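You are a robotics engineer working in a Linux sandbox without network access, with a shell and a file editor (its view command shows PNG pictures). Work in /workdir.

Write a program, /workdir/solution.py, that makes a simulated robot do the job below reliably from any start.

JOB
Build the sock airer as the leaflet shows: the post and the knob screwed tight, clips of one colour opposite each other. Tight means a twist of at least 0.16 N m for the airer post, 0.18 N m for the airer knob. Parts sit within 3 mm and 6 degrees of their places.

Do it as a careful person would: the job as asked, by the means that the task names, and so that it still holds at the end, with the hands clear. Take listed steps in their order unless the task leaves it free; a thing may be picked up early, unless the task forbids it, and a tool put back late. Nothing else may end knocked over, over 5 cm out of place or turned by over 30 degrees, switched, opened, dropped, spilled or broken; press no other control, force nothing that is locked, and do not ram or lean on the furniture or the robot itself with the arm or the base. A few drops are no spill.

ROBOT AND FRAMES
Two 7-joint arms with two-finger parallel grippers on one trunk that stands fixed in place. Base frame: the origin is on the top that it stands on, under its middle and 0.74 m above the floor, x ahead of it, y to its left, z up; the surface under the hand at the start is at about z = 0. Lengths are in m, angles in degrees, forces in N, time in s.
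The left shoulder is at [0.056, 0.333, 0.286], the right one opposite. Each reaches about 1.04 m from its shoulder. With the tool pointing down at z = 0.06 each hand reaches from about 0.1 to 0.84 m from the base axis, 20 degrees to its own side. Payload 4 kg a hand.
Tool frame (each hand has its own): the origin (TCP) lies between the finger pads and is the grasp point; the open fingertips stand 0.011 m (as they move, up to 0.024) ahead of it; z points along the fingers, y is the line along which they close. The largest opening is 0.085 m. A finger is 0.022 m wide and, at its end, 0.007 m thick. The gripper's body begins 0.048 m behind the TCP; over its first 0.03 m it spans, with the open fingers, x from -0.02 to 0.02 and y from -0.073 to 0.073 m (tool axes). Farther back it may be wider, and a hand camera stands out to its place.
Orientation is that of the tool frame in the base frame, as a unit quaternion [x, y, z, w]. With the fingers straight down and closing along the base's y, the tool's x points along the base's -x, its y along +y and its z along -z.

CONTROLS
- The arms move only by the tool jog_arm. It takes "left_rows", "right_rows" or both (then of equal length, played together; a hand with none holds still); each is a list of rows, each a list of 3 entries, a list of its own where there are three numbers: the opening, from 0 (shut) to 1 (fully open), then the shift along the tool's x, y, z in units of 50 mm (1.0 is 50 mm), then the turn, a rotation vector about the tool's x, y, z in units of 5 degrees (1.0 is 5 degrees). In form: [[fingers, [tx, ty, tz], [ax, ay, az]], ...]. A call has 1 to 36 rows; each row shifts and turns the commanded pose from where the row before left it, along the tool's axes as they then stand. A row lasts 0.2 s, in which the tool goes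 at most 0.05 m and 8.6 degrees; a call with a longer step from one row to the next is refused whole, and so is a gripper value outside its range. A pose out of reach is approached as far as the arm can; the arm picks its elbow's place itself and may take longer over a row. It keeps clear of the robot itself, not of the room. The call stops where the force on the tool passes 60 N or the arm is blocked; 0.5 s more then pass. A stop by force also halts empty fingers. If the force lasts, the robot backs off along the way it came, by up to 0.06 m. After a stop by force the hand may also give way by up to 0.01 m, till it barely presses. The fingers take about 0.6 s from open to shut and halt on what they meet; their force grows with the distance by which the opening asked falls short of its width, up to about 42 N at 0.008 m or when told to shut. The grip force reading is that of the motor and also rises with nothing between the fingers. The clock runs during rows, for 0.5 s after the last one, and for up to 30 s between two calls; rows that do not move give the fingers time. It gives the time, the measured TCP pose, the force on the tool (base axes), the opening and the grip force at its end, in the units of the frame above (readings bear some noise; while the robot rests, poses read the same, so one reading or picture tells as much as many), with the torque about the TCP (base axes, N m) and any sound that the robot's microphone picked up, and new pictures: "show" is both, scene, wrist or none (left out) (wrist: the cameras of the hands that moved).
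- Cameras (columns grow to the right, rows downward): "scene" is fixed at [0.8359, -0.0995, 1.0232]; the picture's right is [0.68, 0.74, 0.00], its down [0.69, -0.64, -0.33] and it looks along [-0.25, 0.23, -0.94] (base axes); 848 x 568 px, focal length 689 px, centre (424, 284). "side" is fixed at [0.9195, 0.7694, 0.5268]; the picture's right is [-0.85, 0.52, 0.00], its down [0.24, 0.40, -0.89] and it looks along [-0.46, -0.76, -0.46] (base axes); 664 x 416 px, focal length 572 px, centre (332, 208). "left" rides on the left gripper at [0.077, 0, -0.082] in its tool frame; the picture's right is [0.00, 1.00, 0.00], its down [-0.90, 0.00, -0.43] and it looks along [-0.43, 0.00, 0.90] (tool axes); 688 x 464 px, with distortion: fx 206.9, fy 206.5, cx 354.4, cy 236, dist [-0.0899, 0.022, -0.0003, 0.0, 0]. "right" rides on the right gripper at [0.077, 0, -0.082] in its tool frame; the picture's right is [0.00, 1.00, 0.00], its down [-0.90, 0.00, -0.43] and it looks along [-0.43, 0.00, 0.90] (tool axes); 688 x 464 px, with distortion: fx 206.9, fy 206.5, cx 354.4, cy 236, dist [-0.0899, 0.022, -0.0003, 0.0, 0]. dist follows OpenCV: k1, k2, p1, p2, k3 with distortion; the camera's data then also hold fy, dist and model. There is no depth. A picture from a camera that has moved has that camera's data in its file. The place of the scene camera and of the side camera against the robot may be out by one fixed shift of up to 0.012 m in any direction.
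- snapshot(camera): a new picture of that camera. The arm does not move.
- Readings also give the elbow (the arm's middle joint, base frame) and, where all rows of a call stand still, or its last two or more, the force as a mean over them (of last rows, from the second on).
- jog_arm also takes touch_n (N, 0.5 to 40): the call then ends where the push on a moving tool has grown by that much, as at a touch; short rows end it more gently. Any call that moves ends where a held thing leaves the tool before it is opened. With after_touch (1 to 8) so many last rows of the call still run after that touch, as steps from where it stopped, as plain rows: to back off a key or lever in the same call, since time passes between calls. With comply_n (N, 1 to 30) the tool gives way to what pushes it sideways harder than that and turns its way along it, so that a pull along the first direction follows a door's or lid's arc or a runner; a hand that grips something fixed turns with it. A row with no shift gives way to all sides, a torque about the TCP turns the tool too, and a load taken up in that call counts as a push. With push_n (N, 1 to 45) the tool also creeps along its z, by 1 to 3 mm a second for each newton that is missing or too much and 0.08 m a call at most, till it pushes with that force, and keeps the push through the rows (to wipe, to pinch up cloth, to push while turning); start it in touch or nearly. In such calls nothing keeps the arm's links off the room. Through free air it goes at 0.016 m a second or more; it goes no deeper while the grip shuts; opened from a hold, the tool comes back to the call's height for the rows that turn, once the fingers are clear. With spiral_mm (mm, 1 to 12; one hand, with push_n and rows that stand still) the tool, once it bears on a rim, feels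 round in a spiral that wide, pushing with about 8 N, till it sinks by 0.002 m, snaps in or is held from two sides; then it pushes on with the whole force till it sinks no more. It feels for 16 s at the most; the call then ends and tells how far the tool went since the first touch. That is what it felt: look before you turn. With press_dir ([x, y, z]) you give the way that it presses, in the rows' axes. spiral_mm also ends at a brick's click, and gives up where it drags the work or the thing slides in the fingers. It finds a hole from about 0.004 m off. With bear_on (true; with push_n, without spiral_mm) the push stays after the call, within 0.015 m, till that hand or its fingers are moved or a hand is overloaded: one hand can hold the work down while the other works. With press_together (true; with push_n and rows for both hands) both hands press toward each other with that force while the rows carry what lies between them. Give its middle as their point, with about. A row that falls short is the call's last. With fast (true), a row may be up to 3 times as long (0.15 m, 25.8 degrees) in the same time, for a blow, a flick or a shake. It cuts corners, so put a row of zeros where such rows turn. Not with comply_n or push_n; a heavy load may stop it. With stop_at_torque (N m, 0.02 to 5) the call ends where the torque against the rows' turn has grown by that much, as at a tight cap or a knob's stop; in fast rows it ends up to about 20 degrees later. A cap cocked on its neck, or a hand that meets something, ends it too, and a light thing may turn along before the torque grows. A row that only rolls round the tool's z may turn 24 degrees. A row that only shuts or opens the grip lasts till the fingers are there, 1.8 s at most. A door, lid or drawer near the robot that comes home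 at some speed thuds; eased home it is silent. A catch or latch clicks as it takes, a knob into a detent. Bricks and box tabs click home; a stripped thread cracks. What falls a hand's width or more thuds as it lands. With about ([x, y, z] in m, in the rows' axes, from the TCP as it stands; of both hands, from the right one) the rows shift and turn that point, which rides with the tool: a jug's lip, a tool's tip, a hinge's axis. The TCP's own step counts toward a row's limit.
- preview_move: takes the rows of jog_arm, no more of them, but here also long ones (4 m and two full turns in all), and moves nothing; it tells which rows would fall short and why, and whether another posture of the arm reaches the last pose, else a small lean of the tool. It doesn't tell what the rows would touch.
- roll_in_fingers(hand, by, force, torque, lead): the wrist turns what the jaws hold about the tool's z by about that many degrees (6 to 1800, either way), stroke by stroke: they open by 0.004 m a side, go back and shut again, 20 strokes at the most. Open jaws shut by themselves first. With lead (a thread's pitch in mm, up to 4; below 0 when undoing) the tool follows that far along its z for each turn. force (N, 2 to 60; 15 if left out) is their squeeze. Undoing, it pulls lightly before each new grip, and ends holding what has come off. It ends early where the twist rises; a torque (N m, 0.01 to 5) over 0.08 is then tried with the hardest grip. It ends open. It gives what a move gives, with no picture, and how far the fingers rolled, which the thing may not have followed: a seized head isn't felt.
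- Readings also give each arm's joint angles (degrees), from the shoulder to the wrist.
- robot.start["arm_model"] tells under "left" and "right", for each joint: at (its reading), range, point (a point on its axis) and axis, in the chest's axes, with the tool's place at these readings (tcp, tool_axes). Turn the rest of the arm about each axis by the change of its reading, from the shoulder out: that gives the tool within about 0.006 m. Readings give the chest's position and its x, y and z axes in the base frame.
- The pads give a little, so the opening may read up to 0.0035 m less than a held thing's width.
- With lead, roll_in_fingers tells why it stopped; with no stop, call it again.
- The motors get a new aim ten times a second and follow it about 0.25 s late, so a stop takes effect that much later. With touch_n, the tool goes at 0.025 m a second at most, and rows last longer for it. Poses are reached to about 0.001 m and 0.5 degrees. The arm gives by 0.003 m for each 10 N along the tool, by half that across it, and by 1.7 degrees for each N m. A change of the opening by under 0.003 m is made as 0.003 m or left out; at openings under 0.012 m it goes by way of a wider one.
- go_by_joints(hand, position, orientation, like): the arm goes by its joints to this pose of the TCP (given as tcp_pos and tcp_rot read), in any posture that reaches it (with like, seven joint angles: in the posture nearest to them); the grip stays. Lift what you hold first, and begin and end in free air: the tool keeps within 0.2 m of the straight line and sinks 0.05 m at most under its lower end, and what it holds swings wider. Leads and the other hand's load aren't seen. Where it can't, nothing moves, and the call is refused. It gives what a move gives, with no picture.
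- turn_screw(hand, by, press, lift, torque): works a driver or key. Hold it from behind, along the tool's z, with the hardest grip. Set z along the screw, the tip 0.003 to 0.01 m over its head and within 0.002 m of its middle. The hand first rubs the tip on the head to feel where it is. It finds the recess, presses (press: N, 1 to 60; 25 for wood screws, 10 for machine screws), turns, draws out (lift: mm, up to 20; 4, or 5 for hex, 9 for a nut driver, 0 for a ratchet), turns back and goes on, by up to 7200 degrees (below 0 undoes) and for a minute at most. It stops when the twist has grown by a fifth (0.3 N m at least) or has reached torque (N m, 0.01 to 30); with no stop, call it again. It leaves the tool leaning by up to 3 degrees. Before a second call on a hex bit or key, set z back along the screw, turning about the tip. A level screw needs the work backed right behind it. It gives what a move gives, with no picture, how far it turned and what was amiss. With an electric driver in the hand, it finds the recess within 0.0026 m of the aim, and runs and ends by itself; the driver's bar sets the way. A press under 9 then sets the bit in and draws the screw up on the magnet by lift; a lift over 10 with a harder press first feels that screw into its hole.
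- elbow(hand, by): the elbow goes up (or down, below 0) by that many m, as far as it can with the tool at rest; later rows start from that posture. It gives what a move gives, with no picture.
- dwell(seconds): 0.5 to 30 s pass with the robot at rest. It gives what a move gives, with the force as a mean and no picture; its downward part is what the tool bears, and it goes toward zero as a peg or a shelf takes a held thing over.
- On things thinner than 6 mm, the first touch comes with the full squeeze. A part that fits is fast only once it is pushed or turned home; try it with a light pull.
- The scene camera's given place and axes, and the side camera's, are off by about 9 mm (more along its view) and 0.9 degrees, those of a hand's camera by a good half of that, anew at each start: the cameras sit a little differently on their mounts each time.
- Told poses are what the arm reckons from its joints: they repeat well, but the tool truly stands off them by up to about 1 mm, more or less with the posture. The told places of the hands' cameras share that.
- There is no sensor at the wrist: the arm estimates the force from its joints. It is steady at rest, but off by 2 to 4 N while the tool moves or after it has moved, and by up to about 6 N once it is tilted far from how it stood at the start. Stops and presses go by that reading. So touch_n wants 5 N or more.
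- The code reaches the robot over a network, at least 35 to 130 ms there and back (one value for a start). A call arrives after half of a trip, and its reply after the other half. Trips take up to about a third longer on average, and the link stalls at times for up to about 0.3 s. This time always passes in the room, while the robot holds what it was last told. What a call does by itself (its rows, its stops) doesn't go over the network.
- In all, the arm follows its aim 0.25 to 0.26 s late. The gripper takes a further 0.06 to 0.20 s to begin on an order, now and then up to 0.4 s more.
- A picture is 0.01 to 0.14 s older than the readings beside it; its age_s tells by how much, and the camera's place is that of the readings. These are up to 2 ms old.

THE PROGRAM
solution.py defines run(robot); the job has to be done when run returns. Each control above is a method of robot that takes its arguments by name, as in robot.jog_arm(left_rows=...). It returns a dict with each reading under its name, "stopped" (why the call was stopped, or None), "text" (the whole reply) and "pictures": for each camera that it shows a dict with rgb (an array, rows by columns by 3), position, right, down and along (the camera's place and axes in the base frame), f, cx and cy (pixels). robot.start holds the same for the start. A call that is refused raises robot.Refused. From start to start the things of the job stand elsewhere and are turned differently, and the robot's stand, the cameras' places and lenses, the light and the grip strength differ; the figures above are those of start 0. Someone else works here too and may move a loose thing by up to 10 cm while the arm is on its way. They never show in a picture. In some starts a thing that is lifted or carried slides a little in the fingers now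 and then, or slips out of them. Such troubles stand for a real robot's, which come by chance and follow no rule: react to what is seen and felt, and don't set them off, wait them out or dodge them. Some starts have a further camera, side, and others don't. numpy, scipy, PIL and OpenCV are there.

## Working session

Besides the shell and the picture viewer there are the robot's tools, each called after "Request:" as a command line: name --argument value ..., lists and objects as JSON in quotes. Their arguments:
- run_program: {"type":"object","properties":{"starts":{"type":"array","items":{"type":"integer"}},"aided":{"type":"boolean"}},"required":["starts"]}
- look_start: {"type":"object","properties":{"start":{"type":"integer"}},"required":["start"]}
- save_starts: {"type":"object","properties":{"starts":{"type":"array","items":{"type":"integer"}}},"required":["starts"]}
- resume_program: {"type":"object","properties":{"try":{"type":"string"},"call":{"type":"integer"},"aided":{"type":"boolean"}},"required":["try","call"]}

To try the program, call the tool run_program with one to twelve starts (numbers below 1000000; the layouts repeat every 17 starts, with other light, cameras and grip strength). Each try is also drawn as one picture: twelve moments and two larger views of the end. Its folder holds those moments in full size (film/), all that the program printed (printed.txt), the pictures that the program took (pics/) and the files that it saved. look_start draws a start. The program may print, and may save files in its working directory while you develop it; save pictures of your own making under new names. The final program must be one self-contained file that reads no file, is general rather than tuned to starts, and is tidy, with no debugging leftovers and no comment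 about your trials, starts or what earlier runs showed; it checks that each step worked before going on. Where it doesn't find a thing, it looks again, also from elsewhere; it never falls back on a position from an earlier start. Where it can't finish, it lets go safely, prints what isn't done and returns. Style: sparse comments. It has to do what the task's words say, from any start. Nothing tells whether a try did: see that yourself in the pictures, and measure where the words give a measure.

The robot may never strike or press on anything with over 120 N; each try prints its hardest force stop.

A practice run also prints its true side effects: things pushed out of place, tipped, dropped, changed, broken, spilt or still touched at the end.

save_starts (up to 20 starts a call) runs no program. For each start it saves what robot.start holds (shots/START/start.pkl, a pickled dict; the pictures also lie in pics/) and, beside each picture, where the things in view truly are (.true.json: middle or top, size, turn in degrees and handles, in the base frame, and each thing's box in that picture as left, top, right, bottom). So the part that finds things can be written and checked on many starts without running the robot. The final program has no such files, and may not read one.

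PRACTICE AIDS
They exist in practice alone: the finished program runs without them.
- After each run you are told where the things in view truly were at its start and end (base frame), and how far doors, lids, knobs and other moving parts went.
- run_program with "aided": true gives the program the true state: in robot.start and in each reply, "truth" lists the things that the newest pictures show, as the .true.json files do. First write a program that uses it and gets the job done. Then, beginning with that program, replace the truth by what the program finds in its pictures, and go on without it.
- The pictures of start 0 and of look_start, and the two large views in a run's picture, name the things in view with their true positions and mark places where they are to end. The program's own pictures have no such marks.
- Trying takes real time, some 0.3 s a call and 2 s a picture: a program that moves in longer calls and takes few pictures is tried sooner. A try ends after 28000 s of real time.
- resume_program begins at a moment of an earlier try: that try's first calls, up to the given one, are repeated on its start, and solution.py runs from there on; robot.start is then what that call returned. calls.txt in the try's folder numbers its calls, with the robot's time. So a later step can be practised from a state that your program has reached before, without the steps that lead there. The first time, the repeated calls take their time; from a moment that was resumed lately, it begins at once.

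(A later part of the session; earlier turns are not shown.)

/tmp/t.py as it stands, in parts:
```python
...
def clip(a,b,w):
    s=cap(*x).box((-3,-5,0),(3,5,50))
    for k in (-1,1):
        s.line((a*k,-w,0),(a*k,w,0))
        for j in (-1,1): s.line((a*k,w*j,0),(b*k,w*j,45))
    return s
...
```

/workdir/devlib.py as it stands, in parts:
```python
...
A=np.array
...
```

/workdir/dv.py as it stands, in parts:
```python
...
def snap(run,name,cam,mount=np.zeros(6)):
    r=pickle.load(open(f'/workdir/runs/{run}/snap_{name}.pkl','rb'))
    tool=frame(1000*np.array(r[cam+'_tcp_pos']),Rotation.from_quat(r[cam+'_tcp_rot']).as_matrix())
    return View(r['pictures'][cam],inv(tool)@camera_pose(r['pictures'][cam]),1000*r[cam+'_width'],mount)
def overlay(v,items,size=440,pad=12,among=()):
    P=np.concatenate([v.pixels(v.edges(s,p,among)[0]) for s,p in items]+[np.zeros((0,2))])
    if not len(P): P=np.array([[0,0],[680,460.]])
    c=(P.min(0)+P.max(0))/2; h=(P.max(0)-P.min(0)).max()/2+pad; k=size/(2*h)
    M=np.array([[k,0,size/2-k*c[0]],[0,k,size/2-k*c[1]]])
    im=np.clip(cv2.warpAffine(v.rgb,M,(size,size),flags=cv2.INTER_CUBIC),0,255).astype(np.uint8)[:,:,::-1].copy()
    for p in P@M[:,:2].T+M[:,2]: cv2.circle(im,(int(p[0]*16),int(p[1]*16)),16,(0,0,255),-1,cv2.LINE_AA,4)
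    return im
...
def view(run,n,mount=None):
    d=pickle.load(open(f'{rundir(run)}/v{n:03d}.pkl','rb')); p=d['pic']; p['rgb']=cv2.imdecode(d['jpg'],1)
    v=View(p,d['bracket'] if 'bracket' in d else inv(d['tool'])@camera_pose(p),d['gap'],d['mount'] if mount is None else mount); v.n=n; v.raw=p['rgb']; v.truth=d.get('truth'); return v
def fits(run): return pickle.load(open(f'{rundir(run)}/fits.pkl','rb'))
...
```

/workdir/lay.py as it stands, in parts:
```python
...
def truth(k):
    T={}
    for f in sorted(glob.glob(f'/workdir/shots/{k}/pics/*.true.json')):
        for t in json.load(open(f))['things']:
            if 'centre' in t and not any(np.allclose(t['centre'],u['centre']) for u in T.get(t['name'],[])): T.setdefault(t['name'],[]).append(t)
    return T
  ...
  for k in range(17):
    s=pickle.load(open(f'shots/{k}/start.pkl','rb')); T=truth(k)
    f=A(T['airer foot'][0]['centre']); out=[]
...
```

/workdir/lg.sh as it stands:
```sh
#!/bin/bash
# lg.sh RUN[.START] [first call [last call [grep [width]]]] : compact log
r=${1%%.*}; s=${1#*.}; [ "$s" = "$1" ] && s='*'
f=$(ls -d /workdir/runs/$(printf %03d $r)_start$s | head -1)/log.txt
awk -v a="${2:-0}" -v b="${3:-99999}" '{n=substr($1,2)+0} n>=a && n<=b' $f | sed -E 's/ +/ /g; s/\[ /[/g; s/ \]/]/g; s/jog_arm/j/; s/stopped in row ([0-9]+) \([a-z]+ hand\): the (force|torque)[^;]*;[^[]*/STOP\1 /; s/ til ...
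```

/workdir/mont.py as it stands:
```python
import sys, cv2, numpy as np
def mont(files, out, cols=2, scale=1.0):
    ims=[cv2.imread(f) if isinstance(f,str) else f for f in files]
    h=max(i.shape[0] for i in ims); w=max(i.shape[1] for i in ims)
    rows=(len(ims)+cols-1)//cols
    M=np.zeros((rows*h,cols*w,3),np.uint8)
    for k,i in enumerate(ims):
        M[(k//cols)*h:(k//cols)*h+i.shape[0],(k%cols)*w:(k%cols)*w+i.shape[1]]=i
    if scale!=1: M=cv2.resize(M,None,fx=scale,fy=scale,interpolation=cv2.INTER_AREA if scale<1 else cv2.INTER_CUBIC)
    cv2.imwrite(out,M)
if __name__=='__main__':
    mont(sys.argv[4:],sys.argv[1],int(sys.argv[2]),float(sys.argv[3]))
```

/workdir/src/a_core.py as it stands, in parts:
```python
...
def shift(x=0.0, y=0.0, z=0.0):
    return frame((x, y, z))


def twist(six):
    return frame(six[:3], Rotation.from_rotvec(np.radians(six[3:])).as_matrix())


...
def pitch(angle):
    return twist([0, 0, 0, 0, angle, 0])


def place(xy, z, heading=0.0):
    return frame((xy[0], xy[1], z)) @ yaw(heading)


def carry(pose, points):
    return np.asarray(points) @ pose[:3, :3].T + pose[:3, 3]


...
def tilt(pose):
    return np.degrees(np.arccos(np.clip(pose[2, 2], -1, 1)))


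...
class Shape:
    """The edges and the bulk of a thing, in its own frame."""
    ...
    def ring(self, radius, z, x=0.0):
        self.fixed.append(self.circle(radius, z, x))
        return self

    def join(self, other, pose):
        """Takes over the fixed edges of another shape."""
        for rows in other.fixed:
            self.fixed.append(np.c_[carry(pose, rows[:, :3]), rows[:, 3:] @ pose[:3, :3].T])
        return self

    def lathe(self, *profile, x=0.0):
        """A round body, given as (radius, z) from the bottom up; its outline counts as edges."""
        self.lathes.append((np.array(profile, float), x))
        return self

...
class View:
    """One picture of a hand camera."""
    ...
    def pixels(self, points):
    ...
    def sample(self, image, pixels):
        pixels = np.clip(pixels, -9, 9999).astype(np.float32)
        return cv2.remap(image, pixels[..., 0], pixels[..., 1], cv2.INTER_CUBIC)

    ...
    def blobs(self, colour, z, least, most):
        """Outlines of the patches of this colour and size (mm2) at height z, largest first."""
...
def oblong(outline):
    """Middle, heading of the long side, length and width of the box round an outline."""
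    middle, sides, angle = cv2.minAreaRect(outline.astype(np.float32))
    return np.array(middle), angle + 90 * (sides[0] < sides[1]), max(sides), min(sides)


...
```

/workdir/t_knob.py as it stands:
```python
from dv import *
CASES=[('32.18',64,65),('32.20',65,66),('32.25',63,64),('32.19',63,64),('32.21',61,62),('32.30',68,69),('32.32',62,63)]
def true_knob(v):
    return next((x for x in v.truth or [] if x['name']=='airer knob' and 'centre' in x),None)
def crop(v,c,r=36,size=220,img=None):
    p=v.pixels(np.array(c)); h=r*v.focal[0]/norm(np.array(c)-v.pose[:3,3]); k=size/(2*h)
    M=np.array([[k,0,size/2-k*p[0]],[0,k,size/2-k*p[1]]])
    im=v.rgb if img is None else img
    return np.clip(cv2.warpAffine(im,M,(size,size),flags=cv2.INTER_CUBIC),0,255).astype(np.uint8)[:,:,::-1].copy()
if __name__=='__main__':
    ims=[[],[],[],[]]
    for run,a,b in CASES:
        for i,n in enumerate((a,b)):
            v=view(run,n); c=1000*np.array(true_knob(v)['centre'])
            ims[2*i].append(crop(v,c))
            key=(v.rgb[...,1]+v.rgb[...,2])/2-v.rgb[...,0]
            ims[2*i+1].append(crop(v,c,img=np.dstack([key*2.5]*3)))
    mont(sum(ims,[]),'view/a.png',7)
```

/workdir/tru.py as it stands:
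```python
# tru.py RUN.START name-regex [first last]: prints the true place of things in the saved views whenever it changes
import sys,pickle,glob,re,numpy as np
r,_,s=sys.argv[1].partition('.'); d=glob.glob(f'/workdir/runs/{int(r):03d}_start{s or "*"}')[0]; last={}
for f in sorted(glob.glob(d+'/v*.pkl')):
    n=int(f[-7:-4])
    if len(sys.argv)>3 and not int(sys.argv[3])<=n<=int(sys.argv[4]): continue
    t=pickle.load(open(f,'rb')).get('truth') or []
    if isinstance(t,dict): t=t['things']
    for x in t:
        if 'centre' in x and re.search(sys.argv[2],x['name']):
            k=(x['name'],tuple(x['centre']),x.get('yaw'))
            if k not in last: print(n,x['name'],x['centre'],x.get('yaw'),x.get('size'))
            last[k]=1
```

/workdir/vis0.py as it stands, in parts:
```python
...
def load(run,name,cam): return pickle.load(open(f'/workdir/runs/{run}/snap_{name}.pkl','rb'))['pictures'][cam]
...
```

View /workdir/view/a.png

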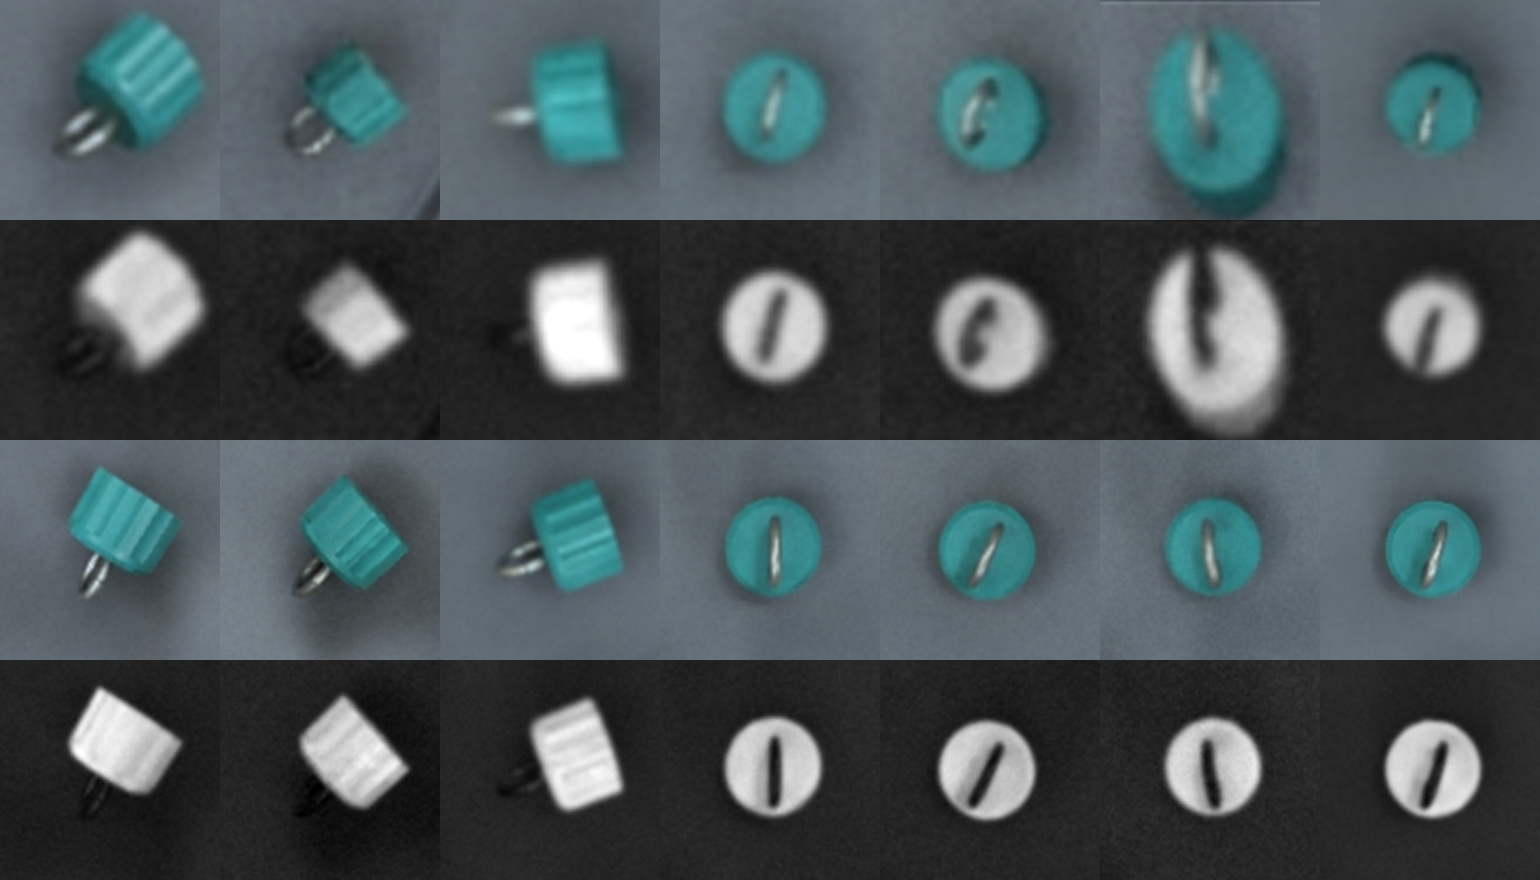

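```bash
cd /workdir; cat > t_knob2.py <<'EOF'
from t_knob import *
import copy
def keyed(v,w,lo,hi):
    u=copy.copy(v); key=np.clip(v.rgb@np.array(w,np.float32),lo,hi); smooth=cv2.GaussianBlur(np.dstack([key]*3),(0,0),.6)
    u.dv,u.du=np.gradient(smooth,axis=(0,1))
    uu, vv, uv = ((a * b).mean(2) for a, b in ((u.du, u.du), (u.dv, u.dv), (u.du, u.dv)))
    size = np.sqrt(uu + vv) + 1e-3
    u.grain = cv2.GaussianBlur(np.dstack([uu - vv, 2 * uv]) / (size * (size + 7))[..., None], (0, 0), 0.7); return u
K2=Shape().lathe((14.5, 0), (15.1, 2.5), (14.9, 19), (13.1, 21))
ims=[]
for run,a,b in CASES:
    F=[f for f in fits(run) if f[0]=='KNOB' and f[1][0]>b]
    ns=sorted({f[1][0] for f in F})
    out=[]
    for n in ns:
        f=max((f for f in F if f[1][0]==n),key=lambda f:f[3]); v=view(run,n)
        r=[fit(S,f[2],[u],(1,1,1,1,1,0))[1] for S in (KNOB,K2) for u in (v,keyed(v,(-1,.5,.5),10,75))]
        out.append(f'{n}:'+'/'.join('%d'%(100*x) for x in r))
        if n in (ns[0],ns[2],ns[3],ns[-1]) and run in('32.18','32.25','32.21','32.20'): ims.append(overlay(v,[(KNOB,f[2])],330,14))
    print(run,' '.join(out))
mont(ims,'view/a.png',4)
EOF
python3 t_knob2.py
```

```text
32.18 66:64/49/63/46 67:70/35/64/44 68:70/38/71/26 69:55/40/77/71 72:81/38/93/56
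32.20 67:70/48/73/53 68:70/38/69/37 69:72/34/75/31 70:46/38/74/72 73:81/26/100/52
32.25 65:62/34/63/45 66:67/25/69/45 67:65/36/72/37 68:43/38/75/67 69:55/40/100/94 72:74/31/95/56
32.19 65:83/58/85/65 66:72/48/65/54 67:65/36/58/37 68:62/31/93/50 71:73/26/95/56
32.21 63:76/34/73/37 64:77/44/72/35 65:81/30/81/30 66:67/24/86/48 69:80/41/95/60
32.30 70:64/44/56/42 71:75/47/66/37 72:70/42/64/47 73:72/36/68/36 74:61/30/91/32 77:65/35/89/51
32.32 64:75/41/71/42 65:80/48/72/44 66:81/37/81/44 67:60/37/83/54 70:65/34/94/56
```

View /workdir/view/a.png

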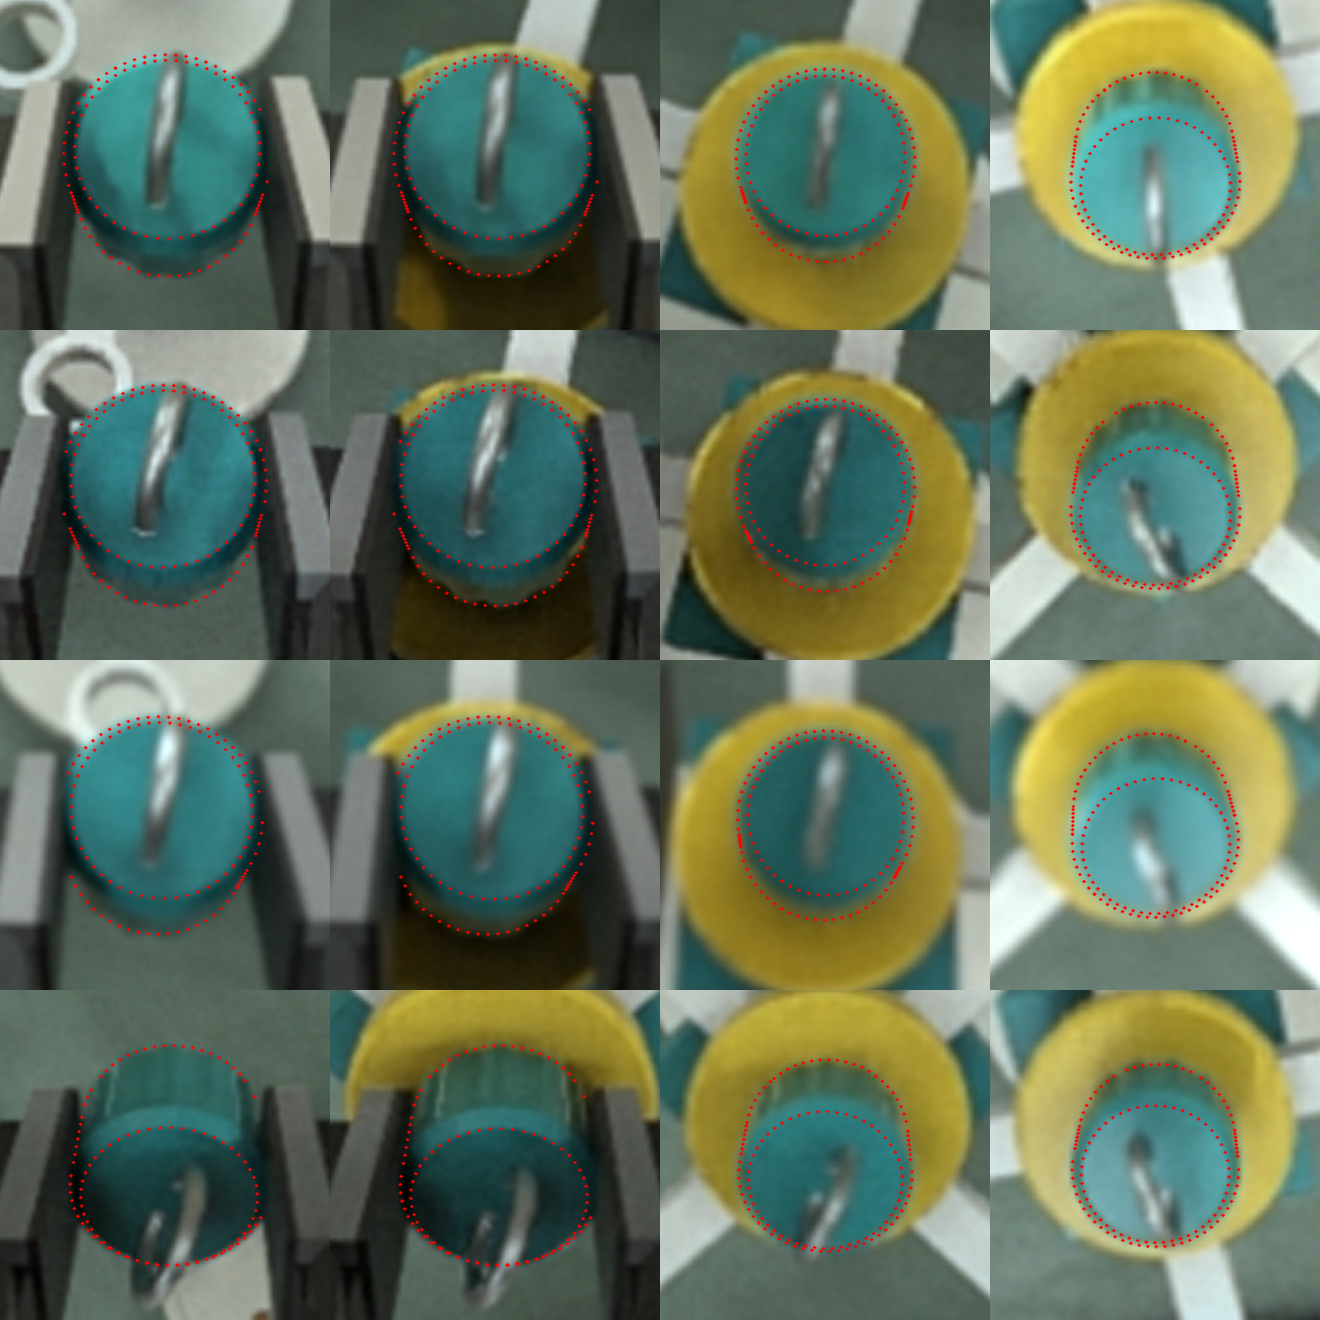

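```bash
cd /workdir; cat > t_knob3.py <<'EOF'
from t_knob import *
K2=Shape().lathe((14.5, 0), (15.1, 2.5), (14.9, 19), (13.1, 21))
for run,a,b in CASES:
    F=[f for f in fits(run) if f[0]=='KNOB' and f[1][0]>b]
    ns=sorted({f[1][0] for f in F})
    for n in ns[:3]:
        f=max((f for f in F if f[1][0]==n),key=lambda f:f[3]); v=view(run,n); pads=v.tool@shift(z=15); out=[]
        for S in (KNOB,K2):
            e=[]
            for d in ([0,0,0,0,0,0],[4,0,3,0,6,0],[-3,0,5,0,-7,0]):
                p,s=fit(S,pads@twist(d)@inv(pads)@f[2],[v],(5,.7,5,.7,5,.7),(10,0,12,0,10,0),pads)
                e.append(np.r_[norm(p[:2,3]-f[2][:2,3]),p[2,3]-f[2][2,3],tilt(p),s])
            out.append(np.abs(e).max(0))
        print(run,n,*out)
print()
for run,a,b in CASES:
    for n in (a,b):
        v=view(run,n); t=true_knob(v)
        for blob in v.blobs('teal',22,200,2500):
            m,h,l,w=oblong(blob)
            e=[]
            for side in (90,-90):
                x,y=np.meshgrid(np.arange(15,27),np.arange(-7,8)); P=carry(place(m,19,h+side),np.dstack([x,y,0*x]))
                e.append(v.sample(v.rgb,v.pixels(P)).mean(2).std())
            print(run,n,t['centre'],t['tilt'],m,'%.0f %.1f %.1f'%(h,l,w),'area %.0f'%cv2.contourArea(blob.astype(np.float32)),np.array(e))
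EOF
python3 t_knob3.py
```

```text
32.18 66 [1.04 0.87 2.64 0.66] [ 5.78 13.75  8.32  0.66]
32.18 67 [ 2.49  2.49 10.3   0.73] [ 5.6  10.2   5.78  0.85]
32.18 68 [3.29 0.93 9.34 0.74] [ 5.52 11.    4.73  0.81]
32.20 67 [0.48 0.28 1.4  0.72] [ 5.94 10.61  8.28  0.79]
32.20 68 [0.64 0.57 1.71 0.68] [ 8.92 11.63 12.74  0.89]
32.20 69 [3.4  1.15 9.15 0.76] [ 4.77 11.41  4.55  0.82]
32.25 65 [0.18 0.09 0.58 0.65] [ 8.59 11.53 12.28  0.94]
32.25 66 [2.3  1.28 7.82 0.68] [4.31 7.33 6.14 0.71]
32.25 67 [0.16 0.38 0.43 0.65] [ 8.4  11.8  11.81  0.88]
32.19 65 [0.48 1.03 9.02 0.83] [0.73 0.48 3.1  0.78]
32.19 66 [0.72 1.07 9.47 0.73] [1.71 1.41 5.57 0.61]
32.19 67 [0.41 0.82 9.29 0.67] [9.39 6.36 7.66 0.56]
32.21 63 [0.32 0.32 0.84 0.78] [0.83 0.38 5.71 0.76]
32.21 64 [0.26 0.29 0.78 0.79] [1.08 0.86 5.45 0.75]
32.21 65 [0.28 0.27 0.9  0.81] [0.62 0.88 5.01 0.87]
32.30 70 [1.77 0.87 9.61 0.65] [16.66  9.97 10.14  0.64]
32.30 71 [1.54 0.26 9.92 0.76] [ 9.48 10.6   8.44  0.65]
32.30 72 [1.39 0.51 8.76 0.72] [3.69 6.   7.27 0.61]
32.32 64 [0.52 0.67 0.5  0.8 ] [2.39 2.64 6.17 0.63]
32.32 65 [0.3  1.16 8.52 0.79] [1.22 0.66 6.98 0.8 ]
32.32 66 [0.35 0.38 0.41 0.82] [2.41 2.69 6.16 0.68]

32.18 64 [0.593, -0.373, 0.019] 90 [ 603.3  -376.15] 63 32.2 28.8 area 755 [35.11  3.39]
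32.18 65 [0.593, -0.373, 0.019] 90 [ 601.99 -375.37] 58 30.8 23.1 area 626 [34.35  5.44]
32.20 65 [0.61, -0.348, 0.019] 90 [ 616.15 -339.77] 146 34.1 23.3 area 678 [23.53  6.11]
32.20 66 [0.61, -0.348, 0.019] 90 [ 616.9  -340.52] 146 30.4 23.7 area 633 [27.99  9.77]
32.25 63 [0.607, -0.303, 0.019] 90 [ 601.73 -306.6 ] 124 32.0 26.6 area 722 [ 6.29 19.75]
32.25 64 [0.607, -0.303, 0.019] 90 [ 601.96 -307.69] 124 31.6 24.1 area 672 [ 7.98 24.5 ]
32.19 63 [0.534, -0.325, 0.023] 0 [ 534.75 -324.25] 45 31.8 29.7 area 742 [6.91 3.52]
32.19 64 [0.534, -0.325, 0.023] 0 [ 534.  -323.5] 90 30.0 30.0 area 719 [5.9  8.85]
32.21 61 [0.602, -0.285, 0.023] 0 [ 602.25 -282.25] 90 31.5 31.5 area 767 [10.97  2.92]
32.21 62 [0.602, -0.285, 0.023] 0 [ 604.5 -283. ] 90 30.0 30.0 area 718 [7.52 7.52]
32.30 68 [0.601, -0.428, 0.023] 0 [ 600.   -424.75] 135 35.0 30.8 area 728 [ 8.44 11.32]
32.30 69 [0.601, -0.428, 0.023] 0 [ 601.5 -427. ] 90 30.0 30.0 area 738 [7.27 6.34]
32.32 62 [0.535, -0.221, 0.023] 0 [ 536.25 -221.5 ] 90 33.0 31.5 area 724 [6.76 4.79]
32.32 63 [0.535, -0.221, 0.023] 0 [ 535.5 -220. ] 90 30.0 30.0 area 734 [7.72 9.94]
```

```bash
cd /workdir; cat > t_knob3.py <<'EOF'
from t_knob import *
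PR=((14.5, 0), (15.1, 2.5), (14.9, 19), (13.1, 21))
K3=Shape().lathe(*PR).ring(13.1,21).ring(14.9,19)
K4=Shape().lathe(*PR).ring(14.9,19)
def held(S,v,pose):
    pads=v.tool@shift(z=15)
    found=fit(S,pose,[v],(.7,)*6,about=pads)
    for turn,play,enough in ((0,0,.85),(0,10,.85),(20,10,.55),(-20,10,.55)):
        if found[1]<enough:
            slid=fit(S,pads@pitch(turn)@inv(pads)@pose,[v],(5,.7,5,.7,5,.7),(10,0,12,0,play,0),pads)
            found=slid if slid[1]>found[1]+.06 else found
    return found
for run,a,b in CASES:
    F=[f for f in fits(run) if f[0]=='KNOB' and f[1][0]>b]
    ns=sorted({f[1][0] for f in F})
    for n in ns[:2]:
        f=[f for f in F if f[1][0]==n][0]; v=view(run,n); pads=v.tool@shift(z=15); out=[]
        for S in (KNOB,K3,K4):
            e=[]
            for d in ([0,0,0,0,0,0],[3,0,3,0,3,0],[-3,0,-5,0,-4,0],[5,0,-2,0,-3,0]):
                p,s=held(S,v,pads@twist(d)@inv(pads)@f[2])
                e.append(np.r_[norm(p[:2,3]-f[2][:2,3]),p[2,3]-f[2][2,3],tilt(p),s])
            out.append(np.r_[np.abs(e).max(0)[:3],e[0][3]])
        print(run,n,*out)
EOF
time python3 t_knob3.py
```

```text
32.18 66 [1.11 1.07 2.64 0.64] [0.33 0.31 1.25 0.63] [ 8.97 15.09 10.98  0.76]
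32.18 67 [1.02 1.43 1.85 0.73] [0.99 0.87 2.58 0.76] [4.85 9.18 2.32 0.71]
32.20 67 [0.48 0.28 1.36 0.74] [ 5.45 10.36  9.48  0.73] [ 8.98 12.23 12.4   0.92]
32.20 68 [0.59 0.5  1.53 0.7 ] [2.07 0.93 6.56 0.72] [ 5.75 10.77  4.5   0.69]
32.25 65 [0.45 1.4  1.61 0.64] [ 4.2   6.9  12.54  0.64] [ 4.86 11.59  1.91  0.69]
32.25 66 [0.28 0.39 1.43 0.71] [0.66 0.7  3.26 0.66] [3.64 6.33 1.59 0.65]
32.19 65 [0.69 0.69 0.71 0.82] [0.63 0.6  1.02 0.86] [0.51 0.43 1.1  0.88]
32.19 66 [0.33 0.23 0.64 0.72] [0.23 0.13 0.86 0.77] [0.31 0.5  0.61 0.75]
32.21 63 [0.7  1.17 0.76 0.73] [0.2  0.32 0.41 0.79] [0.76 1.04 0.57 0.81]
32.21 64 [0.6  0.86 0.69 0.75] [0.27 0.39 0.44 0.77] [0.61 0.8  0.33 0.79]
32.30 70 [1.14 1.84 1.2  0.61] [1.07 1.85 1.58 0.66] [ 5.53  5.13 18.97  0.65]
32.30 71 [1.23 1.   1.35 0.71] [1.   0.84 1.28 0.73] [2.71 3.07 2.   0.73]
32.32 64 [0.39 0.54 0.42 0.77] [0.47 0.52 0.48 0.78] [2.41 2.8  1.63 0.78]
32.32 65 [0.23 0.38 0.52 0.8 ] [0.28 0.34 0.3  0.83] [0.11 0.08 0.3  0.8 ]
real	0m16.853s
user	0m17.096s
sys	0m0.192s
```

```bash
cd /workdir; for s in 18 19 20 21 25 28 30 32; do echo == $s; python3 tru.py 32.$s 'hub|foot|post tray' 1 16 | cut -c1-70 | head -9; ./lg.sh 32.$s 0 9999 'TROUBLE' 120 | head -8; done; python3 - <<'EOF'
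from lay import *
for k in range(17):
    T=truth(k); f=A(T['airer foot'][0]['centre'][:2])
    d=lambda n:min(round(1000*np.linalg.norm(A(t['centre'][:2])-f)) for t in T[n])
    print(k,f,{n:d(n) for n in T if n not in('airer foot',)} if k==0 else [d(n) for n in('airer post','airer hub','lock disc','airer knob','airer arm','blue sock clip','orange sock clip') if n in T])
EOF
```

```text
== 18
1 airer foot [0.462, -0.037, 0.021] -161.0 [0.128, 0.128, 0.042]
1 airer hub [0.466, -0.299, 0.014] 88.0 [0.056, 0.056, 0.02]
2 airer post tray [0.524, -0.351, 0.009] 88.0 [0.228, 0.268, 0.017]
14 airer foot [0.463, -0.037, 0.021] -161.0 [0.128, 0.128, 0.042]
[556 t1018 p103] NOTE TROUBLE a orange clip is not in its eye
[564 t1026 p105] NOTE TROUBLE a orange clip is not in its eye
[572 t1033 p107] NOTE TROUBLE a orange clip is not in its eye
[580 t1041 p109] NOTE TROUBLE a orange clip is not in its eye
[588 t1048 p111] NOTE TROUBLE a orange clip is not in its eye
[596 t1055 p113] NOTE TROUBLE a orange clip is not in its eye
== 19
1 airer foot [0.461, -0.013, 0.021] -174.0 [0.128, 0.128, 0.042]
1 airer hub [0.414, -0.225, 0.014] 90.0 [0.056, 0.056, 0.02]
1 airer post tray [0.474, -0.275, 0.009] 90.0 [0.228, 0.268, 0.017]
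[309 t553 p58] NOTE TROUBLE the airer is not where it was
[551 t1028 p99] NOTE TROUBLE a orange clip is not in its eye
[559 t1036 p101] NOTE TROUBLE a orange clip is not in its eye
[567 t1043 p103] NOTE TROUBLE a orange clip is not in its eye
[575 t1051 p105] NOTE TROUBLE a orange clip is not in its eye
[583 t1058 p107] NOTE TROUBLE a orange clip is not in its eye
[591 t1066 p109] NOTE TROUBLE a orange clip is not in its eye
== 20
1 airer foot [0.469, -0.014, 0.021] -152.0 [0.128, 0.128, 0.042]
1 airer hub [0.467, -0.287, 0.014] 117.0 [0.056, 0.056, 0.02]
2 airer post tray [0.526, -0.326, 0.009] 83.0 [0.228, 0.268, 0.017]
15 airer foot [0.469, -0.014, 0.021] -153.0 [0.128, 0.128, 0.042]
[118 t258 p21] NOTE TROUBLE the fingers did not close on the part
[489 t929 p87] NOTE TROUBLE the part does not sit in its place
== 21
1 airer foot [0.528, 0.013, 0.021] 95.0 [0.128, 0.128, 0.042]
1 airer hub [0.489, -0.175, 0.014] -7.0 [0.056, 0.056, 0.02]
1 airer post tray [0.539, -0.238, 0.009] 94.0 [0.228, 0.268, 0.017]
[540 t1011 p97] NOTE TROUBLE a orange clip is not in its eye
[548 t1019 p99] NOTE TROUBLE a orange clip is not in its eye
[556 t1026 p101] NOTE TROUBLE a orange clip is not in its eye
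[564 t1034 p103] NOTE TROUBLE a orange clip is not in its eye
[572 t1041 p105] NOTE TROUBLE a orange clip is not in its eye
[580 t1048 p107] NOTE TROUBLE a orange clip is not in its eye
== 25
1 airer foot [0.477, -0.005, 0.021] -97.0 [0.128, 0.128, 0.042]
1 airer hub [0.466, -0.261, 0.014] 94.0 [0.056, 0.056, 0.02]
1 airer post tray [0.529, -0.306, 0.009] 94.0 [0.228, 0.268, 0.017]
[229 t454 p43] NOTE TROUBLE the part does not sit in its place
[370 t678 p68] NOTE TROUBLE the part does not sit in its place
[567 t1086 p101] NOTE TROUBLE a blue clip is not in its eye
[575 t1094 p103] NOTE TROUBLE a blue clip is not in its eye
[583 t1101 p105] NOTE TROUBLE a blue clip is not in its eye
[591 t1109 p107] NOTE TROUBLE a blue clip is not in its eye
[599 t1116 p109] NOTE TROUBLE a blue clip is not in its eye
[607 t1124 p111] NOTE TROUBLE a blue clip is not in its eye
== 28
1 airer foot [0.507, -0.031, 0.021] -9.0 [0.128, 0.128, 0.042]
1 airer hub [0.493, -0.303, 0.014] -3.0 [0.056, 0.056, 0.02]
2 airer post tray [0.535, -0.334, 0.009] 93.0 [0.228, 0.268, 0.017]
[54 t80 p10] NOTE TROUBLE go_by_joints was refused: it found no way there; nothing moved
[62 t92 p10] NOTE TROUBLE go_by_joints was refused: it found no way there; nothing moved
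[70 t104 p10] NOTE TROUBLE go_by_joints was refused: it found no way there; nothing moved
[78 t116 p10] NOTE TROUBLE go_by_joints was refused: it found no way there; nothing moved
[86 t128 p10] NOTE TROUBLE go_by_joints was refused: it found no way there; nothing moved
[94 t140 p10] NOTE TROUBLE go_by_joints was refused: it found no way there; nothing moved
== 30
1 airer foot [0.528, -0.095, 0.021] 163.0 [0.128, 0.128, 0.042]
1 airer hub [0.499, -0.369, 0.014] -84.0 [0.056, 0.056, 0.02]
2 airer post tray [0.534, -0.388, 0.009] 98.0 [0.228, 0.268, 0.017]
[347 t615 p64] NOTE TROUBLE the knob is not where it was
[359 t632 p66] NOTE TROUBLE the knob is not where it was
[369 t649 p67] NOTE TROUBLE the right hand was stopped: stopped in row 2 (right hand): the held thing left the tool; the
[510 t961 p90] NOTE TROUBLE the part does not go in
[623 t1144 p111] NOTE TROUBLE a blue clip is not in its eye
[637 t1166 p113] NOTE TROUBLE a blue clip is not in its eye
[651 t1188 p115] NOTE TROUBLE a blue clip is not in its eye
[666 t1212 p117] NOTE TROUBLE a blue clip is not in its eye
== 32
1 airer foot [0.441, 0.117, 0.021] 54.0 [0.128, 0.128, 0.042]
1 airer hub [0.401, -0.16, 0.014] -11.0 [0.056, 0.056, 0.02]
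1 airer post tray [0.474, -0.175, 0.009] 90.0 [0.228, 0.268, 0.017]
[107 t251 p19] NOTE TROUBLE the fingers did not close on the part
[556 t1058 p100] NOTE TROUBLE a orange clip is not in its eye
[564 t1067 p102] NOTE TROUBLE a blue clip is not in its eye
[572 t1075 p104] NOTE TROUBLE a blue clip is not in its eye
[580 t1083 p106] NOTE TROUBLE a blue clip is not in its eye
[588 t1091 p108] NOTE TROUBLE a blue clip is not in its eye
[596 t1099 p110] NOTE TROUBLE a blue clip is not in its eye
0 [0.487 0.071] {'airer hub': 264, 'airer arm': 200, 'orange sock clip': 304, 'blue sock clip': 301, 'lock disc': 264, 'airer post': 386, 'airer knob': 359, 'airer arm tray': 241, 'airer post tray': 298, 'sock airer leaflet': 287}
1 [ 0.462 -0.037] [396, 262, 284, 361, 217, 319, 328]
2 [ 0.461 -0.013] [273, 217, 224, 320, 252, 353, 357]
3 [ 0.469 -0.014] [390, 273, 284, 359, 200, 300, 310]
4 [0.528 0.013] [333, 192, 209, 307, 255, 357, 359]
5 [0.516 0.008] [331, 202, 227, 293, 277, 378, 379]
6 [0.508 0.057] [302, 219, 253, 341, 223, 323, 323]
7 [0.488 0.015] [342, 268, 280, 328, 223, 327, 324]
8 [ 0.477 -0.005] [349, 256, 251, 328, 241, 344, 342]
9 [ 0.497 -0.007] [334, 268, 299, 378, 200, 301, 305]
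10 [0.508 0.032] [296, 232, 229, 325, 240, 340, 349]
11 [ 0.507 -0.031] [341, 272, 264, 361, 215, 316, 319]
12 [0.482 0.066] [310, 203, 221, 301, 244, 345, 352]
13 [ 0.528 -0.095] [368, 276, 241, 341, 217, 319, 326]
14 [ 0.474 -0.12 ] [310, 205, 222, 337, 243, 344, 365]
15 [0.441 0.117] [319, 280, 260, 354, 225, 327, 330]
16 [0.49 0.07] [315, 225, 216, 296, 254, 355, 357]
```

```bash
cd /workdir; python3 tru.py 32.20 'hub|disc|knob' 16 24 | cut -c1-70; ./lg.sh 32.20 108 120 '.' 200 | head -30; python3 tru.py 32.32 'hub|disc|knob' 14 22 | cut -c1-70;  ./lg.sh 32.30 340 375 'j r|NOTE' 170
```

```text
16 airer hub [0.467, -0.287, 0.014] 117.0 [0.056, 0.056, 0.02]
16 lock disc [0.597, -0.267, 0.009] 175.0 [0.054, 0.054, 0.01]
16 airer knob [0.598, -0.352, 0.019] -33.0 [0.03, 0.03, 0.039]
22 airer hub [0.506, -0.333, 0.014] 118.0 [0.056, 0.056, 0.02]
22 lock disc [0.611, -0.263, 0.009] 174.0 [0.054, 0.054, 0.01]
22 airer knob [0.61, -0.348, 0.019] -32.0 [0.03, 0.03, 0.039]
24 airer hub [0.474, -0.09, 0.204] -176.0 [0.056, 0.056, 0.02]
[108 t243 p21] fit HUB [21] 1.00 [467.3 -288. 3.91] hd 26.53 d [-0.22 -0.52 0.4 0. 0. 0.15]
[109 t244 p21] j r 2 [412.8 -314. 92.4] F [-1.5, -0.7, 0.9] Tz -0.18 w 64.80 q [10 26 9 122 -7 33 31] 
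[110 t245 p21] j r 3 [466.1 -286.6 91.8] F [-0.4, 0.7, 0.0] Tz 0.05 w 64.80 q [13 31 9 112 -7 38 27] 
[111 t246 p21] j r 2 [466. -287. 53.9] F [-2.1, -0.2, -0.1] Tz 0.06 w 64.80 q [12 35 8 113 -8 32 28] 
[112 t248 p21] j r 10 {'touch_n': 7} [466.9 -286.7 41.2] F [-1.5, -1.0, 3.1] Tz -0.08 w 65.30 q [12 37 8 114 -8 30 28] STOP8 
[113 t249 p21] j r 3 [465.9 -287.1 80.] F [-0.3, -0.6, -0.2] Tz 0.04 w 64.80 q [12 32 8 112 -7 36 28] 
[114 t250 p21] j r 2 [465.9 -287.1 79.7] F [-0.3, -0.7, -0.1] Tz 0.03 w 64.80 q [12 32 8 112 -7 36 27] 
[115 t253 p21] j r 12 [467.9 -287.1 79.3] F [-0.8, -1.1, 1.2] Tz -0.16 w 64.80 q [28 35 32 112 -28 41 -42] 
[116 t254 p21] j r 2 [467.2 -286.5 54.] F [-1.3, 0.3, -0.3] Tz 0.02 w 64.80 q [27 38 31 114 -32 37 -39] 
[117 t257 p21] j r 10 {'touch_n': 7} [467.2 -287. 26.2] F [0.4, -0.8, -0.3] Tz 0.16 w 64.80 q [25 41 28 114 -35 33 -36] 
[118 t258 p21] j r 2 [468.3 -286.9 27.8] F [0.8, -0.5, 3.4] Tz 0.03 w 0.00 q [25 41 28 114 -35 33 -37] 
[118 t258 p21] NOTE TROUBLE the fingers did not close on the part
14 airer hub [0.401, -0.16, 0.014] -11.0 [0.056, 0.056, 0.02]
14 lock disc [0.504, -0.135, 0.009] -107.0 [0.054, 0.054, 0.01]
14 airer knob [0.534, -0.225, 0.023] 90.0 [0.03, 0.03, 0.039]
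20 airer hub [0.47, -0.195, 0.014] -12.0 [0.056, 0.056, 0.02]
20 lock disc [0.508, -0.13, 0.009] -109.0 [0.054, 0.054, 0.01]
20 airer knob [0.535, -0.221, 0.023] 88.0 [0.03, 0.03, 0.039]
22 airer hub [0.368, 0.096, 0.204] 15.0 [0.056, 0.056, 0.02]
[340 t607 p62] j r 6 [491.5 -246.9 235.2] F [0.1, -1.2, 0.0] Tz -0.11 w 67.50 q [19 21 12 94 -4 65 -67] 
[343 t611 p63] j r 9 [496.8 33.1 235.2] F [1.1, -2.0, 0.7] Tz -0.07 w 67.50 q [40 39 1 64 -1 78 -69] 
[344 t613 p63] j r 6 [498.2 34. 75.4] F [0.5, 0.2, 4.8] Tz -0.03 w 71.30 q [40 48 2 78 -2 54 -69] 
[345 t614 p63] j r 2 [496.8 33.3 73.3] F [1.2, 0.7, 6.9] Tz -0.02 w 71.50 q [40 48 2 77 -2 55 -69] 
[347 t615 p64] NOTE TROUBLE the knob is not where it was
[350 t620 p64] j r 4 [495.9 32.1 95.4] F [-0.3, -1.7, 0.4] Tz -0.07 w 67.50 q [40 47 2 76 -1 58 -69] 
[351 t621 p64] j r 5 [495.5 31.9 233.1] F [-0.5, -0.7, 0.5] Tz -0.10 w 67.50 q [41 39 2 64 -1 78 -69] 
[352 t624 p64] j r 9 [492. -248. 233.9] F [-1.2, -0.7, 1.3] Tz -0.05 w 67.50 q [19 22 12 94 -5 66 -66] 
[355 t628 p65] j r 9 [505.6 33.7 235.3] F [-0.3, -1.2, 0.3] Tz -0.07 w 67.50 q [40 40 2 62 -2 78 -68] 
[356 t630 p65] j r 6 [507.6 34.5 75.9] F [1.2, 0.6, 5.8] Tz -0.15 w 70.80 q [40 49 2 76 -2 55 -68] 
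[357 t631 p65] j r 2 [507.8 34.8 74.1] F [2.5, 1.7, 5.6] Tz -0.13 w 71.50 q [40 49 2 75 -2 56 -68] 
[359 t632 p66] NOTE TROUBLE the knob is not where it was
[362 t637 p66] j r 4 [505.3 33.1 95.7] F [-0.4, -1.2, -1.0] Tz -0.12 w 67.50 q [40 47 2 74 -2 59 -68] 
[363 t638 p66] j r 5 [505.2 32.6 235.2] F [0.1, -1.0, 0.3] Tz -0.18 w 67.50 q [41 40 3 62 -2 79 -68] 
[364 t641 p66] j r 9 [491.2 -247.3 235.4] F [0.4, 0.3, -0.6] Tz -0.09 w 67.50 q [20 22 13 94 -5 66 -66] 
[367 t645 p67] j r 9 [505.1 33. 234.4] F [-0.9, -0.5, 0.2] Tz -0.16 w 67.50 q [42 40 6 63 -4 78 -82] 
[368 t647 p67] j r 6 [508.9 34.6 79.7] F [0.5, 1.6, 11.5] Tz 0.03 w 71.90 q [41 48 4 76 -4 55 -82] 
[369 t649 p67] j r 2 [503.2 31.8 69.9] F [-0.4, -0.9, 4.9] Tz 0.08 w 69.50 q [41 49 4 76 -4 55 -81] stopped in row 2 (right hand): the held thing left the tool; the comma
[369 t649 p67] NOTE TROUBLE the right hand was stopped: stopped in row 2 (right hand): the held thing left the tool; the commanded pose is now the measured one
[372 t652 p67] j r 4 [503.4 32.6 93.6] F [0.0, 0.3, -0.5] Tz -0.18 w 67.50 q [41 47 4 75 -4 58 -81] 
[373 t654 p67] j r 5 [503.7 32.8 234.3] F [1.4, -1.2, 0.1] Tz -0.04 w 67.50 q [42 40 5 63 -4 78 -82] 
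[374 t656 p67] j r 9 [502.3 -243.1 234.1] F [1.2, -0.6, 0.4] Tz -0.04 w 67.50 q [21 23 15 92 -6 66 -80] 
```

```bash
cd /workdir; cat > t_lay.py <<'EOF'
from dv import *
from lay import truth
ims=[]
for k in (0,5,6,9,10,11,12,14,16):
    s=pickle.load(open(f'shots/{k}/start.pkl','rb')); p=s['pictures']['scene']
    v=View(p,np.eye(4),0,np.zeros(6)); v.rgb=p['rgb'].astype(np.float32)
    x,y=np.meshgrid(np.arange(680,330,-1.25),np.arange(180,-520,-1.25),indexing='ij')
    im=np.clip(v.sample(v.rgb,v.pixels(np.dstack([x,y,15+0*x]))),0,255).astype(np.uint8)[:,:,::-1].copy()
    cv2.putText(im,str(k),(4,20),0,.7,(0,255,255),2); ims.append(im)
mont(ims,'view/a.png',3)
EOF
python3 t_lay.py
```

```text
(no output)
```

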